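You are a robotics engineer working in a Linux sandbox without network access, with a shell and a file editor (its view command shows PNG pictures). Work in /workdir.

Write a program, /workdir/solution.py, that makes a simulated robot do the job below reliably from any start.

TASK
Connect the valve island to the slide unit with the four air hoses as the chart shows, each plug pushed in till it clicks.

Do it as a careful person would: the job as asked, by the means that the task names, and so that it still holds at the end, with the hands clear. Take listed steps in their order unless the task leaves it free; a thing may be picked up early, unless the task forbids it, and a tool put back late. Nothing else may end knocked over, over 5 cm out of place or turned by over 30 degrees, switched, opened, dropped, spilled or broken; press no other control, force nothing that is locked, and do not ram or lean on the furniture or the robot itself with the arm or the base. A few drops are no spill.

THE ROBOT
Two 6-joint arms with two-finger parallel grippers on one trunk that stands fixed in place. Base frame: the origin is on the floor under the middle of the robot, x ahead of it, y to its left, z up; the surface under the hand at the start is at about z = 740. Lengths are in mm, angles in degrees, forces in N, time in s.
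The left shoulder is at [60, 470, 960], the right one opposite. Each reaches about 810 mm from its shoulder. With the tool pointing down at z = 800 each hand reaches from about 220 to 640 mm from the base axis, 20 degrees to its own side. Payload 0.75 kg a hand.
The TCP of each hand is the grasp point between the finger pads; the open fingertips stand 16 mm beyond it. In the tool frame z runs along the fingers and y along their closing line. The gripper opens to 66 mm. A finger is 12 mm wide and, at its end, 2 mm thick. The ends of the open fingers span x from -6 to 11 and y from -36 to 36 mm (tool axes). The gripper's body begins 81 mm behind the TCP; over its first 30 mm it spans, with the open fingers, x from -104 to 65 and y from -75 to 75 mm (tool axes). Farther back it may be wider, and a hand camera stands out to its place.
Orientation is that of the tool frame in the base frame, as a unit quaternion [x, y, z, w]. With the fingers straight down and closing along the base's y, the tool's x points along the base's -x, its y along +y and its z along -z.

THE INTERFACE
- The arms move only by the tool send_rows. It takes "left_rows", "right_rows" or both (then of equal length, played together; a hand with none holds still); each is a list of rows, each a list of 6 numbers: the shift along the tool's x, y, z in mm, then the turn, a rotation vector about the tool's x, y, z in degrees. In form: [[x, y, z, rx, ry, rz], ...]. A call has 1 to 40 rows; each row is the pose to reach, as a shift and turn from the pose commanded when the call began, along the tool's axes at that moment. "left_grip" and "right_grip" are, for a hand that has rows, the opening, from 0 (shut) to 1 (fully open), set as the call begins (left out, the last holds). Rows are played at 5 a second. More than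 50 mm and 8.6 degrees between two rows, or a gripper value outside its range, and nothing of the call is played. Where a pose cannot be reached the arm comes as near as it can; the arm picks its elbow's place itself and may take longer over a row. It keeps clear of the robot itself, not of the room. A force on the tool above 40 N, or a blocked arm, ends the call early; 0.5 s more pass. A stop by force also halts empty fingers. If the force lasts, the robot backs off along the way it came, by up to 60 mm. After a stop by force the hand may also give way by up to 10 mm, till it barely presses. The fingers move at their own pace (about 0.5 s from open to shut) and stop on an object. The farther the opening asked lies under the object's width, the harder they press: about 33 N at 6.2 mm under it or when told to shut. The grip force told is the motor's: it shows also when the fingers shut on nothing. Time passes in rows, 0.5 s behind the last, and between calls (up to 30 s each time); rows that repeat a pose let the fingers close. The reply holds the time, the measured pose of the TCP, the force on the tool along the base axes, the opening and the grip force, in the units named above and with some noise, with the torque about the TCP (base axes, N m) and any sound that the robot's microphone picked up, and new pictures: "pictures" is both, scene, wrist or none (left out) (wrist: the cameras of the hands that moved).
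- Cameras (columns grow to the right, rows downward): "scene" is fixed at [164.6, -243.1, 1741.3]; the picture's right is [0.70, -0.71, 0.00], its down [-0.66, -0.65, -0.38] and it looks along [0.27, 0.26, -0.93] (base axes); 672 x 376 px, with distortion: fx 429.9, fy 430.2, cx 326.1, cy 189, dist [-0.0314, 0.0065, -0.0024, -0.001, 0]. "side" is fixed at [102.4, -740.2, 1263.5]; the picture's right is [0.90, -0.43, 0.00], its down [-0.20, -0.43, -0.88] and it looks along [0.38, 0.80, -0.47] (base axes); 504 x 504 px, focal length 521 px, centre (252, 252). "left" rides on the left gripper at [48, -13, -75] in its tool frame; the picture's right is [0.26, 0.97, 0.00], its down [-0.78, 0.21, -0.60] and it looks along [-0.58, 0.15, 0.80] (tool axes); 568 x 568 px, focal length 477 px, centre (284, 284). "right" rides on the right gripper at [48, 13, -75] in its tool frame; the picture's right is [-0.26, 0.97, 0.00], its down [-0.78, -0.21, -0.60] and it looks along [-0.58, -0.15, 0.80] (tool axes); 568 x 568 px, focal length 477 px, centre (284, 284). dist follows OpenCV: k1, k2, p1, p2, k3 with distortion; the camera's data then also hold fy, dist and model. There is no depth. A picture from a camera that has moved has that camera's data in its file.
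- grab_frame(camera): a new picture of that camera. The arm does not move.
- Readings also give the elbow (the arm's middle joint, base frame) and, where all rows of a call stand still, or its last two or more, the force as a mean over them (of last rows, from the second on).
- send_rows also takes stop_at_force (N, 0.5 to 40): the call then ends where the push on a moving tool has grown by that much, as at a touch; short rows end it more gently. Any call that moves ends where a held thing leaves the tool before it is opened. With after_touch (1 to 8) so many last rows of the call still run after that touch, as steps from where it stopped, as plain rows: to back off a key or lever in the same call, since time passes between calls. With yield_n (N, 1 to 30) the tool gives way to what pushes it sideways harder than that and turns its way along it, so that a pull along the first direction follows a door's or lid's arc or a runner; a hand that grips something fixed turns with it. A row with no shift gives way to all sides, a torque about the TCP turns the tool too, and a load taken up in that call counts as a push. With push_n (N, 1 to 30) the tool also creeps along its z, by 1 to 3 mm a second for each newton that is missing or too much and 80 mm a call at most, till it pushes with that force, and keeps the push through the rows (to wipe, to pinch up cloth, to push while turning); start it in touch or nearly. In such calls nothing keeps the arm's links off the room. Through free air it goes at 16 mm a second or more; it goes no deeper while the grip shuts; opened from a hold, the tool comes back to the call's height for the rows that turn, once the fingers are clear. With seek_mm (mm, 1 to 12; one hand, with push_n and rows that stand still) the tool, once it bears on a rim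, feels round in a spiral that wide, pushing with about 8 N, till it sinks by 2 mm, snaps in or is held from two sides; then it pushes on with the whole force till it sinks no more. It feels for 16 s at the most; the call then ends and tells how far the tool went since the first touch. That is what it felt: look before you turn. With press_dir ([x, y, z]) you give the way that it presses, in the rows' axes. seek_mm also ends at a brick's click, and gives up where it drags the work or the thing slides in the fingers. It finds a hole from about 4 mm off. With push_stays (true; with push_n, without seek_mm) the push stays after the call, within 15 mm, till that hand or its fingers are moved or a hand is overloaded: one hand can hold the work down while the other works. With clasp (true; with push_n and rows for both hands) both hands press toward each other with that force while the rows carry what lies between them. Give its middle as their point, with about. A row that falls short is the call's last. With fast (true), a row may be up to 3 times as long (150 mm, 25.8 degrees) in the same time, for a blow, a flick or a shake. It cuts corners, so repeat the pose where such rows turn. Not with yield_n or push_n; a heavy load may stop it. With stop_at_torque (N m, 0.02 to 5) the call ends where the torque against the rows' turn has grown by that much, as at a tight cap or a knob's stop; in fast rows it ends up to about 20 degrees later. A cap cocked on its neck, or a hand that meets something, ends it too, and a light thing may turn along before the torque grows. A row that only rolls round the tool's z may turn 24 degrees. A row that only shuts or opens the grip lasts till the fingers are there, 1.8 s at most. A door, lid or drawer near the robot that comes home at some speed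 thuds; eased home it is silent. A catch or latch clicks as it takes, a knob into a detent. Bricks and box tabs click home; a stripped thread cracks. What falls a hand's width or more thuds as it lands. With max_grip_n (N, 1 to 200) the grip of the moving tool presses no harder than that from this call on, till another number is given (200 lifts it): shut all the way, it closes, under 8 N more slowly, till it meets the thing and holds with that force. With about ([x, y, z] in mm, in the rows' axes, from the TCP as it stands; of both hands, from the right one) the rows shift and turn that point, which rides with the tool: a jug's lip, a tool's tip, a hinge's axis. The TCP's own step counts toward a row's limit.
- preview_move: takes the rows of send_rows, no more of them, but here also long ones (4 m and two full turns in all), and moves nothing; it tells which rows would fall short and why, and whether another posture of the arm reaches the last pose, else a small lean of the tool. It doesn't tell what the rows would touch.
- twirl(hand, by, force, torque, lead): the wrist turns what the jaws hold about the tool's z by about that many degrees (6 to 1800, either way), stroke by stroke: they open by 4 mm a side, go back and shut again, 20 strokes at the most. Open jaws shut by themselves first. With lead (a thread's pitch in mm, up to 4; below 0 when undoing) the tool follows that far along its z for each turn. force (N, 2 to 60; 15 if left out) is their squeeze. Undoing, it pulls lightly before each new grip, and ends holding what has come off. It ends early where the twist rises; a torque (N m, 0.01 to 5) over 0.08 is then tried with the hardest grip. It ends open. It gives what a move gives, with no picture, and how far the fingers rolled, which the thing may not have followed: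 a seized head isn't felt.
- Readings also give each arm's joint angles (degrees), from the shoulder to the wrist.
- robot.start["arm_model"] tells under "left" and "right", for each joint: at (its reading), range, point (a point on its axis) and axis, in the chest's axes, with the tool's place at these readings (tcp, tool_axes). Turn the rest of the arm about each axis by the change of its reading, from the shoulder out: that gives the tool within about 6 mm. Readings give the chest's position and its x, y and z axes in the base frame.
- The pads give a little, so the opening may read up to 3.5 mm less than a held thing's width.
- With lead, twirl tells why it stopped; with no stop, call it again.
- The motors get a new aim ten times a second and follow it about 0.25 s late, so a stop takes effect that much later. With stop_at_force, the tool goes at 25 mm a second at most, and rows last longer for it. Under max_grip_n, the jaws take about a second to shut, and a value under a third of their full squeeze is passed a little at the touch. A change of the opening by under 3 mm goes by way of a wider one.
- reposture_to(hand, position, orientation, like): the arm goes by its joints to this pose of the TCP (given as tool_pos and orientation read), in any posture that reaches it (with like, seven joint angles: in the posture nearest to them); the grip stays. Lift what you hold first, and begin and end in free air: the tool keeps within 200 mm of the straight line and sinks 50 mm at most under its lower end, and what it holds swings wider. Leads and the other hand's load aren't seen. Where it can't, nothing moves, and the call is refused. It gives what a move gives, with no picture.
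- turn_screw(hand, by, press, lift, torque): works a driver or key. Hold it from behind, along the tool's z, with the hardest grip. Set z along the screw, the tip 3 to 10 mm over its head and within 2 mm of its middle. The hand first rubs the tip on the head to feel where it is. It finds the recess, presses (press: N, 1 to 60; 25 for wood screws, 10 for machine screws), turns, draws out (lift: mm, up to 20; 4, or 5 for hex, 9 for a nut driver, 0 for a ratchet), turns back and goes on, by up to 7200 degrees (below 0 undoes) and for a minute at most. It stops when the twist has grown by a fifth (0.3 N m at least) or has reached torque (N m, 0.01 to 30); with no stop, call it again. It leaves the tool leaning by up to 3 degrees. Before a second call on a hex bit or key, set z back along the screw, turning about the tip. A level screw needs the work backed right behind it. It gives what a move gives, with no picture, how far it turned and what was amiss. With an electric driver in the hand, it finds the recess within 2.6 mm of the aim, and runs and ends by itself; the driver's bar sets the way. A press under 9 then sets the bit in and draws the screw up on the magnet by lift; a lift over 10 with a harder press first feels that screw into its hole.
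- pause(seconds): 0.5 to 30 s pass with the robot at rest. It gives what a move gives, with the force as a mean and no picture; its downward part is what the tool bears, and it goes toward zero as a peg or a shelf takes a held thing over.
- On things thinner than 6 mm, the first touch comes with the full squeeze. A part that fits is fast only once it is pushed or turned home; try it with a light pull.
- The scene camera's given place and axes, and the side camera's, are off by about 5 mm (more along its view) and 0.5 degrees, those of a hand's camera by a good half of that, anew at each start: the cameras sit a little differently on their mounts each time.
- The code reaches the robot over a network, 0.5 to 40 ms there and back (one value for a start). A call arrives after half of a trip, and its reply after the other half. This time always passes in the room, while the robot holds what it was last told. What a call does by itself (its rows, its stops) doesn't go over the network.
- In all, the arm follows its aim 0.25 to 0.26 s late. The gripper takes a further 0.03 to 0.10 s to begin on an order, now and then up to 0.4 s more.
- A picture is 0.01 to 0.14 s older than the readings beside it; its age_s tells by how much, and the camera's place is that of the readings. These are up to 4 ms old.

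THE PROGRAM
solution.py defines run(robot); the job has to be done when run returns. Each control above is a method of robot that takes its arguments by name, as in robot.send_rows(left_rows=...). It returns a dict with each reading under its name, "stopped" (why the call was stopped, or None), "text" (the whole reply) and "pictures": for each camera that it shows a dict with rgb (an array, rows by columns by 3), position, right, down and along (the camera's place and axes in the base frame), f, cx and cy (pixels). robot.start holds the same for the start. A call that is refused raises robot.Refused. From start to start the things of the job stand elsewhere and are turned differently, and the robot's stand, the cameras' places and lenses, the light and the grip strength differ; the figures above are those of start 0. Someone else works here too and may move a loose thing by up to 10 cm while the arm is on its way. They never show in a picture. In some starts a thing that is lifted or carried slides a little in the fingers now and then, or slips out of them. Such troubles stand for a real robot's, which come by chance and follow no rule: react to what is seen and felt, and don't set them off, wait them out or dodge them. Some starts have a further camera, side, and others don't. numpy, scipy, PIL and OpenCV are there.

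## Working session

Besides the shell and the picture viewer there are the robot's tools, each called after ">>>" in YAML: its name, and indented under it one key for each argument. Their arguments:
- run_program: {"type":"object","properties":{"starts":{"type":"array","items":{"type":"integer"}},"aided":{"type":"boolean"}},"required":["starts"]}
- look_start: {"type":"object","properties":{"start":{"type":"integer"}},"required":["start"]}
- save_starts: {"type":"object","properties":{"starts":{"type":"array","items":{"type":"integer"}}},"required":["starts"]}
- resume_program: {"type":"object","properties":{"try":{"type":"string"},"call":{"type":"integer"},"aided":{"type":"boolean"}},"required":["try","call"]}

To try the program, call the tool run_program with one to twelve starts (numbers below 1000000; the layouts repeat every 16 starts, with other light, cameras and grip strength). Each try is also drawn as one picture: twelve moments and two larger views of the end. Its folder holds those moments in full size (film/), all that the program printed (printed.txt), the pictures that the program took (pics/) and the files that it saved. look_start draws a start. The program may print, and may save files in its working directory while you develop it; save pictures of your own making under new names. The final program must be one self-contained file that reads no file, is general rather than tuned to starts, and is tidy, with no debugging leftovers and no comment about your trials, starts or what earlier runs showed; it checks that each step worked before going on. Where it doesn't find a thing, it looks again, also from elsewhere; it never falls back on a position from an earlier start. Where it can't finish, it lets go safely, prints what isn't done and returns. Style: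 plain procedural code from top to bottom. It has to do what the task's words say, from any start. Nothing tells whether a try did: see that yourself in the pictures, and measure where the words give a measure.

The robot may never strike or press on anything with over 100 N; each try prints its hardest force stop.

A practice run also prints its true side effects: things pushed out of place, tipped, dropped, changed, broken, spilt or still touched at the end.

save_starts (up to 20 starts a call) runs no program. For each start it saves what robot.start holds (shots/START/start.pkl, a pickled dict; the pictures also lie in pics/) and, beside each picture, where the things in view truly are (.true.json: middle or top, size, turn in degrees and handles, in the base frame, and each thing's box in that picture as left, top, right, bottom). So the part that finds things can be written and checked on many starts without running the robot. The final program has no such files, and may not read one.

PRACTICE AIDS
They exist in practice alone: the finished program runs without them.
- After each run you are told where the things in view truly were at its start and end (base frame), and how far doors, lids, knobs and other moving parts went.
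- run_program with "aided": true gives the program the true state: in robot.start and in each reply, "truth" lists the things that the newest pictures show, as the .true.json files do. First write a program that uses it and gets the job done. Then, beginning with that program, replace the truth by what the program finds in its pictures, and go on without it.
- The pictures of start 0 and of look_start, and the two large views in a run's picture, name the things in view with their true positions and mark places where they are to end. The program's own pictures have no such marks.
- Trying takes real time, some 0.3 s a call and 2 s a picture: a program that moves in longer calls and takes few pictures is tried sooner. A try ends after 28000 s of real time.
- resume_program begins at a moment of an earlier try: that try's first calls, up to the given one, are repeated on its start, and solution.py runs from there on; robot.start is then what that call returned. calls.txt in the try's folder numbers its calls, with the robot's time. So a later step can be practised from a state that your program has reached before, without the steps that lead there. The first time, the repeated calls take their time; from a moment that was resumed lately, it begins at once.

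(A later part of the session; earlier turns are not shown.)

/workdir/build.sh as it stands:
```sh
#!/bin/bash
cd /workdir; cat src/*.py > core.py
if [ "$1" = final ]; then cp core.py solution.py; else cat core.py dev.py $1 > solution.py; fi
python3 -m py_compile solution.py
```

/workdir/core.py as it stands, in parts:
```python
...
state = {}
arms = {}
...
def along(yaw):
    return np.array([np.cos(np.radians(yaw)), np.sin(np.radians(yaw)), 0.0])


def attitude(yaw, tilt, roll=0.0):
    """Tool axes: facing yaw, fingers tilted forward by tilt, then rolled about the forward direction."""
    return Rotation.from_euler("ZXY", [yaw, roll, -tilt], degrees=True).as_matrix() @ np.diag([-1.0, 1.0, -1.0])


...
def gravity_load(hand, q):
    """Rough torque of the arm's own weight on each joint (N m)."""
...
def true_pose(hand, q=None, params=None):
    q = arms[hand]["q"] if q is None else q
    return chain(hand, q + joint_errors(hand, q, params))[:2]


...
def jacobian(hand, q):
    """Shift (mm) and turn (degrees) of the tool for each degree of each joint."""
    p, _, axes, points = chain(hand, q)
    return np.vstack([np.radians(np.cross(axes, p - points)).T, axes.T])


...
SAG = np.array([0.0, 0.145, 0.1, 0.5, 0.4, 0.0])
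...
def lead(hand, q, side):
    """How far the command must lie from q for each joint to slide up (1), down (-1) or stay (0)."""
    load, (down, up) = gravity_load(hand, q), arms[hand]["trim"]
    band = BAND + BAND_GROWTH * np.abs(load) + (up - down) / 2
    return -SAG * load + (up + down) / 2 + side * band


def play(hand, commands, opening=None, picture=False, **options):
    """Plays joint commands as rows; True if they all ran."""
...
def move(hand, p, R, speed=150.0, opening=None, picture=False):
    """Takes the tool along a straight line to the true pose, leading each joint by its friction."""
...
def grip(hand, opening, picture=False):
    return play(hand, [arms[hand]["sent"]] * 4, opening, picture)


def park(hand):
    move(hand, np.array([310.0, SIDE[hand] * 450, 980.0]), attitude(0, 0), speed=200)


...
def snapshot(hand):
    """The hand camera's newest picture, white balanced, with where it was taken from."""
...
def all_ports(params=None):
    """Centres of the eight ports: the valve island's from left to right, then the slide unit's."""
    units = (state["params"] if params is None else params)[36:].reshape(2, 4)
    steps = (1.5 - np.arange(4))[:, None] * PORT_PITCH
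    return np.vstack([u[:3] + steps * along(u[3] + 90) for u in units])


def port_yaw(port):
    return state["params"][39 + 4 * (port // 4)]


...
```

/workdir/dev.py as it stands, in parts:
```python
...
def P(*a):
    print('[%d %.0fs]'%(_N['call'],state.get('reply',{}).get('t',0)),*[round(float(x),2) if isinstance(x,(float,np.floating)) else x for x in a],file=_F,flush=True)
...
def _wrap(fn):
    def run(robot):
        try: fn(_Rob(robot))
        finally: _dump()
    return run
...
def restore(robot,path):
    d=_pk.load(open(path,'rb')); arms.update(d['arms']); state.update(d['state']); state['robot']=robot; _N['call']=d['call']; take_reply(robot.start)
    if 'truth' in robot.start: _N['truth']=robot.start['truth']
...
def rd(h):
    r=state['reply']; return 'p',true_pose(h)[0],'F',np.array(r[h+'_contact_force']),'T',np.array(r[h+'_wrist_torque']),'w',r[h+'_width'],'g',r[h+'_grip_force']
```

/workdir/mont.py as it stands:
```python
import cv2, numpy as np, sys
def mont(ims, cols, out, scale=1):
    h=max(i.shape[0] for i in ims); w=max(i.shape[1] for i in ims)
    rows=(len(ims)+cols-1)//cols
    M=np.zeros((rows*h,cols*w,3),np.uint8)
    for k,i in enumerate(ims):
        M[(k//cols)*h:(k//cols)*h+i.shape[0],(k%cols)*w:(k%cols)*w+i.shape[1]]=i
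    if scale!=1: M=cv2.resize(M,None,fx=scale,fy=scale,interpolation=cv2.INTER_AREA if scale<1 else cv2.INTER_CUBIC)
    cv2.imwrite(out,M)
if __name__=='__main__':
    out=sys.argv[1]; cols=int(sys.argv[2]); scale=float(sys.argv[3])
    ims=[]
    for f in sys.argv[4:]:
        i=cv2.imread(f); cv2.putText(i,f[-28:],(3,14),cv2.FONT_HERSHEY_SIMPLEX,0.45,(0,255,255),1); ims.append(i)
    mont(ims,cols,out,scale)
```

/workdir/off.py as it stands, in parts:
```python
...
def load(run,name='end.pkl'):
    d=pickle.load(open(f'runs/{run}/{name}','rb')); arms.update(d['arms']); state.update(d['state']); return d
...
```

View /workdir/v/a.png

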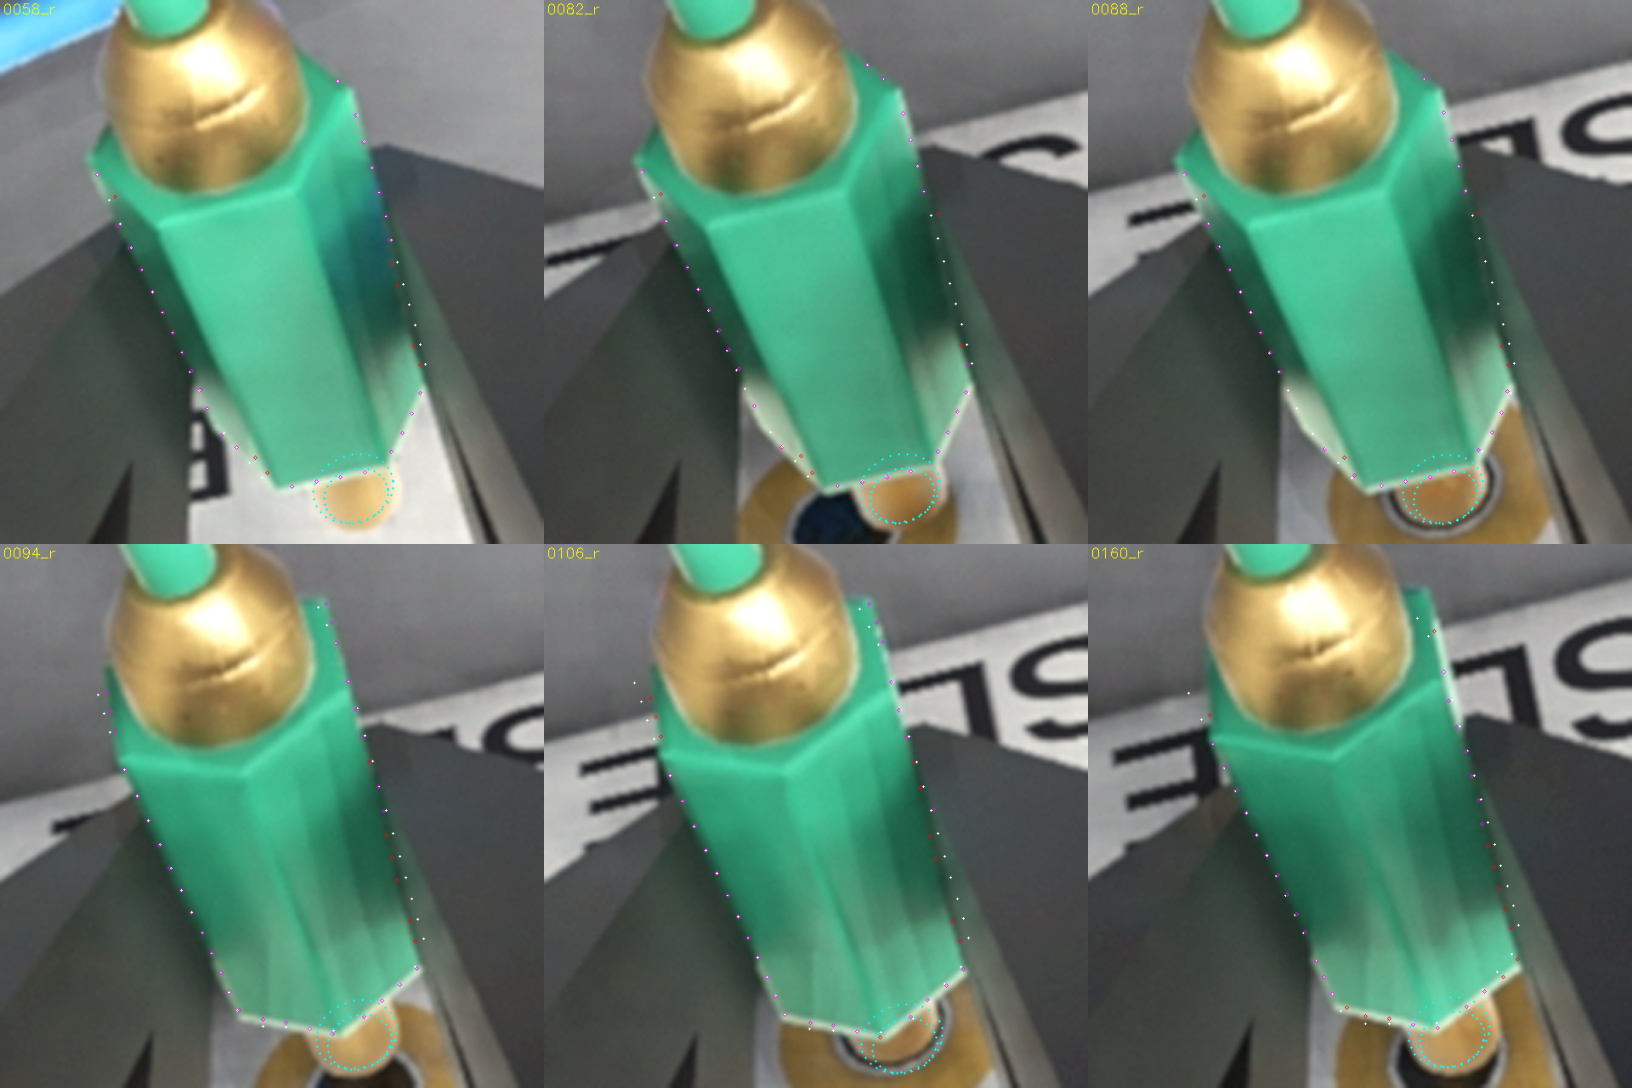

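```bash
cd /workdir && cat > t14.py <<'E'
from off import *
d=load('012_start0'); M=d['moves']
for m in M[:44]:
    h,st,goal,side,q,sent,ld,miss,W=m
    print(' | '.join('%2d want%6.2f got%6.2f lag%6.2f'%(side[j],goal[j]-st[j],q[j]-st[j],sent[j]-q[j]) for j in (0,1,2,4)),W[:3])
Y=np.array([m[5]-m[4] for m in M]); T=[]
for m in M:
    J=jacobian('right',m[4]); T.append(np.degrees(J[:3]).T@m[8][:3]/1000+J[3:].T@m[8][3:])
T=np.array(T)
for j in range(6):
    A=np.c_[np.ones(len(T)),T[:,j]]; c=np.linalg.lstsq(A,Y[:,j],rcond=None)[0]; print(j,c,np.std(A@c-Y[:,j]).round(3),np.std(Y[:,j]).round(3))
    A=np.c_[np.ones(len(T)),Y[:,j]]; c=np.linalg.lstsq(A,T[:,j],rcond=None)[0]; print('    inv',1/c[1])
E
python3 t14.py
```

```text
 1 want  1.59 got  1.53 lag  0.16 | -1 want -2.20 got -1.97 lag -2.06 |  1 want  4.11 got  3.62 lag  0.54 | -1 want -1.50 got -1.12 lag -0.88 [ 3.1  1.7 -2. ]
-1 want -1.05 got -1.06 lag -0.12 |  1 want  1.10 got  1.08 lag -0.39 | -1 want -2.50 got -2.52 lag -0.68 |  1 want  0.85 got  1.19 lag -0.29 [-2.6 -2.   0.8]
-1 want -0.55 got -0.59 lag -0.08 |  1 want  0.82 got  0.77 lag -0.36 | -1 want -1.57 got -1.41 lag -0.86 |  1 want  0.24 got  0.24 lag -0.05 [-1.4 -1.6  1.8]
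-1 want -0.19 got -0.16 lag -0.14 |  1 want  0.40 got  0.42 lag -0.42 | -1 want -0.85 got -0.71 lag -0.89 |  1 want  0.25 got -0.03 lag  0.23 [-2.5 -2.2  0.8]
-1 want -0.26 got -0.28 lag -0.11 |  1 want  0.34 got  0.14 lag -0.21 | -1 want -0.85 got -0.41 lag -1.23 |  1 want  0.54 got  0.17 lag  0.40 [-2.8 -2.3  0. ]
-1 want -0.21 got -0.27 lag -0.07 |  1 want  0.56 got  0.54 lag -0.39 | -1 want -1.14 got -0.96 lag -0.98 |  1 want  0.63 got  0.40 lag  0.27 [-2.  -1.7  0.2]
-1 want -0.17 got -0.14 lag -0.16 |  1 want  0.38 got  0.32 lag -0.36 | -1 want -0.90 got -0.62 lag -1.07 |  1 want  0.51 got  0.48 lag  0.06 [-4.3 -3.   1.2]
 1 want  1.54 got  1.56 lag  0.10 | -1 want -2.07 got -1.88 lag -2.12 |  1 want  3.94 got  3.89 lag  0.18 | -1 want -1.48 got -1.79 lag -0.29 [ 3.1  2.2 -1.7]
-1 want -0.57 got -0.57 lag -0.13 |  1 want  0.61 got  0.54 lag -0.33 | -1 want -1.54 got -1.30 lag -1.02 |  1 want  0.88 got  0.61 lag  0.31 [-2.4 -2.3 -0.3]
-1 want -0.24 got -0.28 lag -0.09 |  1 want  0.43 got  0.27 lag -0.23 | -1 want -0.93 got -0.63 lag -1.16 |  1 want  0.53 got  0.31 lag  0.33 [-1.4 -2.7  0.4]
-1 want -0.20 got -0.16 lag -0.15 |  1 want  0.51 got  0.51 lag -0.34 | -1 want -1.00 got -0.92 lag -1.03 |  1 want  0.48 got  0.31 lag  0.35 [-2.  -3.3  0.8]
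-1 want -0.27 got -0.10 lag -0.28 |  1 want  0.36 got  0.39 lag -0.38 | -1 want -0.78 got -0.83 lag -0.90 |  1 want  0.43 got  0.69 lag -0.07 [-3.8 -2.4  0.7]
-1 want -0.40 got  0.05 lag -0.56 |  1 want  0.33 got  0.41 lag -0.43 | -1 want -0.67 got -0.57 lag -1.06 |  0 want  0.02 got  0.29 lag -0.44 [-7.5 -3.8  1.5]
 1 want  1.13 got  1.17 lag  0.08 | -1 want -2.22 got -2.02 lag -2.18 |  1 want  4.12 got  4.14 lag  0.12 | -1 want -1.79 got -2.09 lag -0.20 [ 2.1  2.3 -1.1]
-1 want -0.59 got -0.58 lag -0.13 |  1 want  0.61 got  0.68 lag -0.40 | -1 want -1.62 got -1.61 lag -0.96 |  1 want  0.88 got  0.78 lag  0.28 [-2.8 -2.5  0.3]
-1 want -0.25 got -0.14 lag -0.23 |  1 want  0.28 got  0.42 lag -0.49 | -1 want -0.70 got -0.77 lag -0.89 |  1 want  0.35 got  0.31 lag  0.25 [-3.2 -3.1  0.6]
-1 want -0.34 got -0.28 lag -0.21 |  1 want  0.22 got  0.21 lag -0.39 | -1 want -0.63 got -0.45 lag -1.11 |  1 want  0.30 got  0.13 lag  0.40 [-2.5 -2.3  0.4]
-1 want -0.29 got -0.15 lag -0.29 |  1 want  0.37 got  0.31 lag -0.35 | -1 want -0.89 got -0.65 lag -1.17 |  1 want  0.44 got  0.40 lag  0.26 [-3.3 -2.3  1.2]
-1 want -0.37 got  0.06 lag -0.58 |  1 want  0.42 got  0.46 lag -0.45 | -1 want -0.95 got -0.72 lag -1.17 |  1 want  0.31 got  0.53 lag -0.00 [-7.9 -3.5  1.5]
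 1 want  1.15 got  1.09 lag  0.16 | -1 want -2.17 got -2.08 lag -2.14 |  1 want  3.99 got  3.82 lag  0.31 | -1 want -1.73 got -1.64 lag -0.51 [ 2.9  3.4 -2.6]
-1 want -0.50 got -0.49 lag -0.16 |  1 want  0.71 got  0.65 lag -0.33 | -1 want -1.42 got -1.36 lag -0.99 |  1 want  0.48 got  0.46 lag  0.25 [-2.  -1.4  0. ]
-1 want -0.24 got -0.16 lag -0.24 |  1 want  0.42 got  0.36 lag -0.31 | -1 want -0.76 got -0.64 lag -1.07 |  1 want  0.28 got  0.21 lag  0.30 [-2.8 -2.3  0. ]
-1 want -0.32 got -0.36 lag -0.14 |  1 want  0.42 got  0.51 lag -0.45 | -1 want -0.82 got -0.89 lag -0.92 |  1 want  0.33 got  0.29 lag  0.28 [-2.6 -2.1 -0.2]
-1 want -0.19 got -0.08 lag -0.29 |  1 want  0.27 got  0.31 lag -0.41 | -1 want -0.64 got -0.48 lag -1.15 |  1 want  0.30 got  0.24 lag  0.31 [-5.  -2.4  1. ]
-1 want -0.34 got  0.02 lag -0.54 |  1 want  0.33 got  0.41 lag -0.45 | -1 want -0.88 got -0.70 lag -1.17 |  1 want  0.33 got  0.65 lag -0.07 [-6.8 -2.7  1.1]
 1 want  0.76 got  0.77 lag  0.11 | -1 want -2.71 got -2.53 lag -2.26 |  1 want  5.02 got  5.06 lag  0.14 | -1 want -2.41 got -2.58 lag -0.26 [ 2.9  2.7 -0.7]
-1 want -0.57 got -0.57 lag -0.17 |  1 want  0.62 got  0.52 lag -0.25 | -1 want -1.63 got -1.46 lag -1.15 |  1 want  0.75 got  0.61 lag  0.40 [-1.4 -2.3 -0.1]
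-1 want -0.23 got -0.31 lag -0.09 |  1 want  0.45 got  0.49 lag -0.36 | -1 want -0.86 got -0.90 lag -1.00 |  1 want  0.40 got  0.23 lag  0.47 [-2.1 -2.5 -0.1]
-1 want -0.15 got -0.12 lag -0.18 |  1 want  0.32 got  0.17 lag -0.19 | -1 want -0.66 got -0.32 lag -1.37 |  1 want  0.43 got  0.17 lag  0.61 [-2.6 -2.3 -0.6]
-1 want -0.26 got -0.19 lag -0.22 |  1 want  0.51 got  0.40 lag -0.24 | -1 want -1.05 got -0.81 lag -1.27 |  1 want  0.53 got  0.39 lag  0.49 [-1.9 -2.1 -0.5]
-1 want -0.30 got -0.01 lag -0.44 |  1 want  0.47 got  0.46 lag -0.33 | -1 want -0.95 got -0.73 lag -1.26 |  1 want  0.41 got  0.52 lag  0.23 [-3.1 -2.1 -0.3]
 1 want  1.11 got  1.18 lag  0.05 | -1 want -2.31 got -2.30 lag -2.13 |  1 want  4.37 got  4.54 lag  0.01 | -1 want -1.85 got -2.08 lag -0.16 [ 1.7  1.4 -2.1]
-1 want -0.63 got -0.52 lag -0.26 |  1 want  0.79 got  0.97 lag -0.50 | -1 want -1.75 got -1.99 lag -0.78 |  1 want  0.80 got  0.88 lag  0.26 [-2.4 -2.1  0.1]
-1 want -0.34 got -0.34 lag -0.19 |  1 want  0.18 got  0.15 lag -0.35 | -1 want -0.45 got -0.36 lag -1.04 |  1 want  0.17 got  0.19 lag  0.30 [-2.6 -2.6  0.6]
-1 want -0.24 got -0.25 lag -0.18 |  1 want  0.39 got  0.38 lag -0.37 | -1 want -0.79 got -0.88 lag -0.89 |  1 want  0.24 got  0.46 lag  0.10 [-2.3 -1.8  0.7]
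-1 want -0.22 got -0.05 lag -0.36 |  1 want  0.36 got  0.41 lag -0.43 | -1 want -0.62 got -0.63 lag -0.97 |  1 want  0.04 got  0.20 lag  0.15 [-3.  -1.4 -0.4]
-1 want -0.40 got -0.03 lag -0.55 |  1 want  0.31 got  0.49 lag -0.57 | -1 want -0.70 got -0.68 lag -1.01 |  1 want  0.11 got  0.55 lag -0.13 [-7.6 -3.4  1.9]
 1 want  1.03 got  0.92 lag  0.20 | -1 want -2.50 got -2.50 lag -2.13 |  1 want  4.57 got  4.56 lag  0.13 | -1 want -2.18 got -2.32 lag -0.18 [ 3.1  2.9 -1.2]
-1 want -0.46 got -0.50 lag -0.14 |  1 want  0.80 got  0.78 lag -0.35 | -1 want -1.58 got -1.62 lag -0.94 |  1 want  0.72 got  0.76 lag  0.27 [-2.5 -2.   0.9]
-1 want -0.19 got -0.19 lag -0.18 |  1 want  0.37 got  0.41 lag -0.41 | -1 want -0.65 got -0.78 lag -0.84 |  1 want  0.21 got  0.65 lag -0.14 [-3.4 -2.6  0.6]
-1 want -0.24 got -0.33 lag -0.08 |  1 want  0.32 got  0.31 lag -0.38 | -1 want -0.57 got -0.63 lag -0.88 | -1 want -0.19 got -0.27 lag -0.20 [-3.6 -1.2  1.2]
-1 want -0.14 got -0.04 lag -0.28 |  1 want  0.36 got  0.38 lag -0.41 | -1 want -0.65 got -0.59 lag -0.99 |  1 want  0.35 got  0.53 lag  0.03 [-3.8 -1.6  1.1]
-1 want -0.33 got  0.07 lag -0.57 |  1 want  0.35 got  0.46 lag -0.50 | -1 want -0.78 got -0.63 lag -1.08 |  1 want  0.09 got  0.53 lag -0.24 [-5.4 -2.5  0.6]
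 1 want  1.37 got  1.47 lag  0.02 | -1 want -2.16 got -2.26 lag -2.04 |  1 want  3.66 got  3.73 lag  0.06 | -1 want -1.60 got -1.39 lag -0.49 [ 2.3  2.5 -1.6]
0 [-0.17 -0.18] 0.178 0.191
    inv -1.3426596252419813
1 [-0.58 -0.35] 0.634 0.652
    inv -6.1857888019644935
2 [-0.43 -0.47] 0.235 0.458
    inv -0.6312816746417911
3 [-0.1  -0.21] 0.261 0.263
    inv -18.177412535082585
4 [-0.   0.2] 0.253 0.273
    inv 1.4687433737224738
5 [-0.18  1.51] 0.313 0.315
    inv 106.50900142870648
```

```bash
cd /workdir && cat > t14.py <<'E'
from off import *
import re
for run in ('010_start0','009_start0'):
  d=load(run); M=d['moves']
  L=[l for l in open(f'runs/{run}/out.txt') if ' F [' in l]
  W=[np.r_[np.fromstring(re.search(r'F \[(.*?)\]',l)[1],sep=' '),np.fromstring(re.search(r'T \[(.*?)\]',l)[1],sep=' ')] for l in L]
  if run[:3]=='009': M=M[2:12]
  for m,w in zip(M,W):
    J=jacobian('right',m[4]); tau=np.degrees(J[:3]).T@w[:3]/1000+J[3:].T@w[3:]
    print('lag',m[5]-m[4]+SAG*m[6],'tau',tau,'side',m[3])
E
python3 t14.py
```

```text
lag [-0.12  0.88 -0.57 -0.22  0.15  0.2 ] tau [-0.32 -0.31  0.32  0.01  0.35  0.05] side [-1.  1. -1. -1.  1.  0.]
lag [-0.18  0.93 -0.78  0.09  0.31 -0.26] tau [-0.17  0.38  1.09  0.05  0.59 -0.02] side [-1.  1. -1.  1.  1. -1.]
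lag [-0.24  0.93 -0.87  0.2   0.54 -0.3 ] tau [ 0.63  0.01  0.59  0.15  0.26 -0.04] side [-1.  1. -1.  1.  1. -1.]
lag [-0.16  0.9  -0.83  0.16  0.55 -0.13] tau [-0.27 -0.01  0.91 -0.01  0.56 -0.02] side [-1.  1. -1.  1.  1. -1.]
lag [-0.14  0.96 -0.95  0.18  0.65 -0.13] tau [ 0.13 -0.15  0.56  0.1   0.32  0.02] side [-1.  1. -1.  1.  1. -1.]
lag [-0.13  0.95 -0.89  0.15  0.61 -0.21] tau [-0.22  0.22  1.55  0.08  0.9   0.02] side [-1.  1. -1.  1.  1. -1.]
lag [-0.18  1.   -0.93 -0.04  0.36 -0.24] tau [-0.14  0.01  1.92  0.16  1.2   0.03] side [-1.  1. -1.  1.  1. -1.]
lag [-0.23  0.71 -0.39 -0.24 -0.33 -0.26] tau [ 0.51 -0.1   1.7   0.34  1.06  0.05] side [-1.  1. -1. -1.  1. -1.]
lag [-0.16  0.11 -0.69 -0.6  -0.81 -0.13] tau [0.42 1.65 3.37 0.4  1.74 0.01] side [-1.  0. -1.  1. -1. -1.]
lag [-0.32  0.91 -0.83 -0.25 -0.79 -0.52] tau [ 0.46 -0.95  3.26  0.46  2.34  0.12] side [-1.  1. -1. -1. -1. -1.]
lag [-0.54  0.89 -0.78 -0.05 -1.37 -1.02] tau [ 0.37 -0.87  3.99  0.46  2.83  0.07] side [-1.  1. -1.  1. -1. -1.]
lag [-0.59  0.88 -0.8  -0.58 -1.56 -1.01] tau [ 0.7  -0.91  3.99  0.6   2.86  0.11] side [-1.  1. -1.  1. -1. -1.]
lag [-0.68  1.02 -1.14 -0.54 -1.21 -0.68] tau [ 0.69 -0.24  3.64  0.62  2.47  0.14] side [-1.  1. -1. -1. -1. -1.]
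lag [-0.83  0.96 -0.98 -0.83 -1.7  -0.61] tau [ 1.1  -1.85  5.23  0.74  3.95  0.07] side [-1.  1. -1. -1. -1. -1.]
lag [ 0.23 -1.15  0.99 -0.47 -0.88  0.63] tau [-0.36  1.05 -0.3  -0.07 -0.37 -0.05] side [ 1. -1.  1. -1. -1.  1.]
lag [ 0.41 -1.21  0.95 -0.26 -0.25  0.43] tau [-0.55  0.75 -1.66 -0.22 -1.15 -0.03] side [ 1. -1.  1. -1. -1.  1.]
lag [ 0.42 -1.05  0.69  0.    0.83  0.84] tau [-0.34  1.31 -3.06 -0.39 -2.31 -0.1 ] side [ 1. -1.  1.  0.  1.  1.]
lag [ 0.09 -0.71  0.08  0.19  0.52  0.04] tau [-0.01  0.37 -1.15 -0.07 -0.86  0.02] side [ 1. -1.  1.  1.  1.  1.]
lag [-0.41  0.03 -0.83 -0.43 -0.64 -0.2 ] tau [0.71 3.66 3.78 0.65 1.44 0.02] side [-1.  0. -1.  1. -1. -1.]
lag [ 0.01  0.45 -0.25 -0.03 -0.1   0.08] tau [-0.32  0.1   0.59  0.01  0.29  0.03] side [ 1.  1. -1. -1.  1.  1.]
lag [-0.24  0.57  0.33  0.04 -0.37 -0.06] tau [-0.03 -0.4  -0.36 -0.03  0.02  0.04] side [-1.  1.  1. -1. -1.  1.]
lag [-0.21  0.53 -0.04  0.04 -0.24  0.12] tau [-0.1  -0.21  0.18 -0.04  0.25 -0.03] side [-1.  1.  0. -1. -1.  1.]
lag [-0.16  0.58 -0.34  0.05 -0.22  0.07] tau [ 0.31  0.33  0.43  0.19  0.12 -0.  ] side [-1.  1. -1.  0. -1.  1.]
lag [-0.05  0.47  0.02 -0.12 -0.23  0.25] tau [-0.15 -0.53  0.31 -0.06  0.46 -0.03] side [ 0.  1.  0. -1. -1.  1.]
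lag [-0.02  0.62 -0.01 -0.19 -0.28  0.53] tau [ 0.19 -1.6   0.17  0.11  0.78 -0.05] side [ 0.  1.  0. -1. -1.  1.]
lag [-0.04  0.84 -0.09 -0.16 -0.34  0.66] tau [ 0.31 -3.68  0.06  0.15  1.6  -0.04] side [ 0.  1.  0. -1. -1.  1.]
lag [-0.02  1.06 -0.38 -0.27 -0.57  1.05] tau [-0.08 -3.76  0.94  0.13  2.1  -0.07] side [ 0.  1. -1. -1. -1.  1.]
lag [-0.05  1.3  -0.37 -0.33 -0.86  1.31] tau [-0.16 -4.72  0.83 -0.01  2.44 -0.13] side [ 0.  1. -1. -1. -1.  1.]
lag [-0.03 -0.64  0.36 -0.   -0.07  0.08] tau [-0.01  0.15 -0.69 -0.08 -0.51  0.02] side [ 0. -1.  1.  1.  1.  1.]
```

```bash
cd /workdir && cat > exp7.py <<'E'
def _exp(robot):
    restore(robot,'/workdir/runs/009_start0/cp_front.pkl')
    h='right'; tilt=20
    port=all_ports()[5]; R=attitude(port_yaw(5),tilt); a=along(port_yaw(5))
    base=port-25*a-12*R[:,2]
    for s in (-4,-2,0,2,4,6,8,10,12,14,16,18,20):
        move(h,base+s*a,R,speed=20)
    q=arms[h]['q'].copy(); c0=q+lead(h,q,0)
    def go(c,tag):
        s=arms[h]['sent']
        play(h,[s+(c-s)*k/4 for k in (1,2,3,4,4,4,4)])
        r=state['reply']; J=jacobian(h,arms[h]['q']); tau=np.degrees(J[:3]).T@r[h+'_contact_force']/1000+J[3:].T@r[h+'_wrist_torque']
        P(tag,'lag',arms[h]['sent']-arms[h]['q']+SAG*gravity_load(h,q),'tau',tau,true_pose(h)[0]-base,*rd(h)[2:6])
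    go(c0,'rest')
    for j,d in ((0,-1),(0,-2),(0,-4),(0,0),(0,1),(0,0),(3,2),(3,-2),(4,-2),(4,1),(5,4),(5,-4),(0,0)):
        c=c0.copy(); c[j]+=d; go(c,(j,d))
    C=np.array([1.33,0.216,0.252,1.0,0.43,5.5])
    for F in (5,10,15,20,10,0):
        J=jacobian(h,q); go(c0+C*(np.degrees(J[:3]).T@a*F/1000),F)
    snapshot(h)
    grip(h,26,True); snapshot(h); P(*rd(h))
    p,R=true_pose(h); move(h,p-50*R[:,2],R,speed=50,picture=True); snapshot(h)
    park(h)
run=_wrap(_exp)
E
./build.sh exp7.py
```

```text
(no output)
```

>>> resume_program:
  try: "009_start0"
  call: 57

```text
start 0: the program ran to its end; ended at 270 s after 37 calls; force stops 0; side effects: none; picture: runs/013_start0/film.png
truly, at the start (base frame, mm): blue air hose middle [425.0, 57.0, 743.0]; blue plug middle [388.0, 349.0, 746.0], turned -172.0 degrees; blue plug middle [489.0, -231.0, 746.0], turned -153.0 degrees; yellow air hose middle [276.0, -18.0, 743.0]; yellow plug middle [282.0, 279.0, 746.0], turned 175.0 degrees; yellow plug middle [271.0, -316.0, 746.0], turned 175.0 degrees; red air hose middle [487.0, 20.0, 743.0]; red plug middle [532.0, 314.0, 746.0], turned 166.0 degrees; red plug middle [428.0, -271.0, 746.0], turned 171.0 degrees; green air hose middle [327.0, -20.0, 743.0]; green plug middle [326.0, 278.0, 746.0], turned 176.0 degrees; green plug middle [328.0, -317.0, 746.0], turned 177.0 degrees
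truly, at the end (base frame, mm): blue air hose middle [425.0, 57.0, 743.0]; blue plug middle [388.0, 349.0, 746.0], turned -172.0 degrees; blue plug middle [489.0, -231.0, 746.0], turned -153.0 degrees; yellow air hose middle [276.0, -18.0, 743.0]; yellow plug middle [282.0, 279.0, 746.0], turned 175.0 degrees; yellow plug middle [271.0, -316.0, 746.0], turned 175.0 degrees; red air hose middle [487.0, 20.0, 743.0]; red plug middle [532.0, 314.0, 746.0], turned 166.0 degrees; red plug middle [428.0, -271.0, 746.0], turned 171.0 degrees; green air hose middle [347.0, 10.0, 748.0]; green plug middle [325.0, 287.0, 746.0], turned 173.0 degrees; green plug middle [517.0, -163.0, 780.0], turned 142.0 degrees
```

```bash
cd /workdir && cat runs/013_start0/out.txt;  python3 mont.py v/a.png 3 0.8 runs/013_start0/snap/*.png; ls runs/013_start0/film
```

```text
[69 221s] TEXT ['heard: snap']
[71 226s] rest lag [-0.21  0.09 -0.18  0.05 -0.22 -0.59] tau [ 0.29 -0.43  0.95  0.25  0.73  0.07] [16.23 -0.02 -0.56] F [-4.1 -2.1  2.2] T [ 0.03  0.08 -0.06]
[72 228s] (0, -1) lag [-1.09  0.12 -0.21 -0.35 -0.08 -0.16] tau [ 1.39 -0.67  1.12  0.51  0.79  0.04] [16.4  -0.08 -0.57] F [-6.3 -1.3  3. ] T [ 0.06  0.11 -0.02]
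[73 230s] (0, -2) lag [-2.03  0.12 -0.18 -0.5  -0.2   0.19] tau [ 2.19  0.8   1.73  0.68  0.75 -0.04] [16.37 -0.49 -0.57] F [-6.4  0.3  0.2] T [-0.03  0.14  0.03]
[74 232s] (0, -4) lag [-3.91  0.14 -0.28 -0.87 -0.    0.4 ] tau [ 4.87 -2.19  0.4   1.06  0.47 -0.05] [16.36 -0.71 -0.98] F [-10.6   3.3   6. ] T [-0.06  0.09  0.03]
[75 234s] (0, 0) lag [-0.1   0.15 -0.25 -0.3  -0.06 -0.19] tau [ 0.39 -1.13  0.02  0.15  0.37  0.03] [16.34 -0.08 -0.48] F [-2.4 -0.7  3. ] T [-0.04  0.15 -0.05]
[76 236s] (0, 1) lag [ 0.83  0.14 -0.2  -0.11 -0.22 -0.21] tau [-0.51  2.81  1.8   0.17  0.43 -0.01] [16.18 -0.08 -0.33] F [ 0.  -1.2 -4.8] T [0.05 0.11 0.03]
[77 238s] (0, 0) lag [-0.2   0.12 -0.19  0.03 -0.2  -0.59] tau [-0.07  0.83  1.06  0.18  0.5   0.02] [16.29 -0.02 -0.39] F [-1.7 -1.3 -0.7] T [ 0.01  0.13 -0.02]
[78 240s] (3, 2) lag [ 0.22  0.21 -0.18  0.36  0.02  0.01] tau [ 0.01 -1.39 -0.44 -0.1   0.11 -0.  ] [16.41  0.   -0.3 ] F [-1.1 -0.7  2.9] T [-0.05 -0.05 -0.02]
[79 242s] (3, -2) lag [-0.51  0.11 -0.38 -0.57 -0.18 -0.48] tau [0.69 0.86 1.45 0.47 0.74 0.12] [16.21 -0.33 -0.5 ] F [-3.8 -0.8 -0.2] T [-0.06  0.19 -0.15]
[80 244s] (4, -2) lag [-0.06  0.13 -0.37 -0.28 -1.71 -0.31] tau [ 0.27 -1.75  3.78  0.39  3.1   0.06] [16.67 -0.02 -1.02] F [-15.2  -9.7   9. ] T [-0.24  0.12 -0.16]
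[81 246s] (4, 1) lag [-0.17  0.15 -0.17 -0.08  0.61  0.28] tau [-0.36  2.48  0.5   0.05 -0.41 -0.04] [16.05 -0.48 -0.18] F [ 3.3  1.3 -5.6] T [0.13 0.06 0.1 ]
[82 248s] (5, 4) lag [-0.19  0.12 -0.09 -0.27 -0.28  0.83] tau [ 0.46  1.49  1.07  0.13  0.28 -0.12] [16.17  0.56 -0.07] F [-1.   0.1 -2.3] T [-0.08  0.08  0.1 ]
[83 249s] (5, -4) lag [-0.1   0.12 -0.11 -0.2  -0.42 -1.49] tau [0.02 0.04 1.61 0.3  1.09 0.16] [16.37 -0.74 -0.2 ] F [-5.2 -3.2  1.8] T [-0.02  0.03 -0.18]
[84 251s] (0, 0) lag [-0.17  0.11 -0.16 -0.05 -0.29 -0.05] tau [0.82 0.98 0.84 0.35 0.27 0.05] [16.32 -0.31 -0.37] F [-1.8  0.7 -1.3] T [-0.05  0.11 -0.07]
[85 253s] 5 lag [-2.15 -0.02 -0.48 -0.95 -0.5   0.42] tau [2.8  0.83 3.   0.94 1.49 0.  ] [16.56 -0.81 -0.52] F [-11.2  -1.6   1.5] T [-0.02  0.07 -0.01]
[86 255s] 10 lag [-4.29 -0.15 -0.87 -1.35 -0.69  0.12] tau [ 4.95  1.91  3.96  1.61  1.62 -0.02] [16.54 -0.98 -0.6 ] F [-14.6   0.7   0.1] T [0.02 0.26 0.03]
[87 257s] 15 lag [-6.36 -0.28 -1.22 -1.96 -0.88  0.12] tau [ 8.06  2.67  5.32  2.47  2.07 -0.07] [16.78 -1.33 -0.67] F [-20.9   3.1   0. ] T [-0.01  0.44  0.07]
[88 257s] STOPPED stopped in row 5 (right hand): the arm was blocked; the commanded pose is now the measured one
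[88 257s] TEXT ['stopped in row 5 (right hand): the arm was blocked; the commanded pose is now the measured one']
[88 258s] 20 lag [0.   1.21 0.37 0.08 0.07 0.  ] tau [ 0.17 -2.78 -0.7  -0.02  0.36  0.08] [16.64 -0.29 -0.22] F [-3.  -1.5  6.1] T [-0.04  0.01 -0.1 ]
[89 260s] 10 lag [-4.26 -0.12 -0.89 -1.43 -0.63  0.04] tau [ 5.39  3.36  4.36  1.77  1.53 -0.04] [16.69 -1.   -0.47] F [-13.6   2.4  -2.8] T [-0.08  0.39  0.01]
[90 262s] 0 lag [-0.12  0.13 -0.08 -0.19 -0.37 -0.19] tau [0.06 4.95 3.76 0.59 1.1  0.06] [16.57 -0.38  0.04] F [-3.1 -1.9 -7.7] T [ 0.02  0.18 -0.06]
[91 262s] TEXT ['taken']
[92 264s] p [ 514.36 -166.86  791.72] F [-0.5  0.  -1.5] T [-0.06  0.01 -0.04] w 25.5 g 0.1
00_199s.png
01_210s.png
02_210s.png
03_223s.png
04_223s.png
05_236s.png
06_236s.png
07_249s.png
08_249s.png
09_264s.png
10_264s.png
11_270s.png
```

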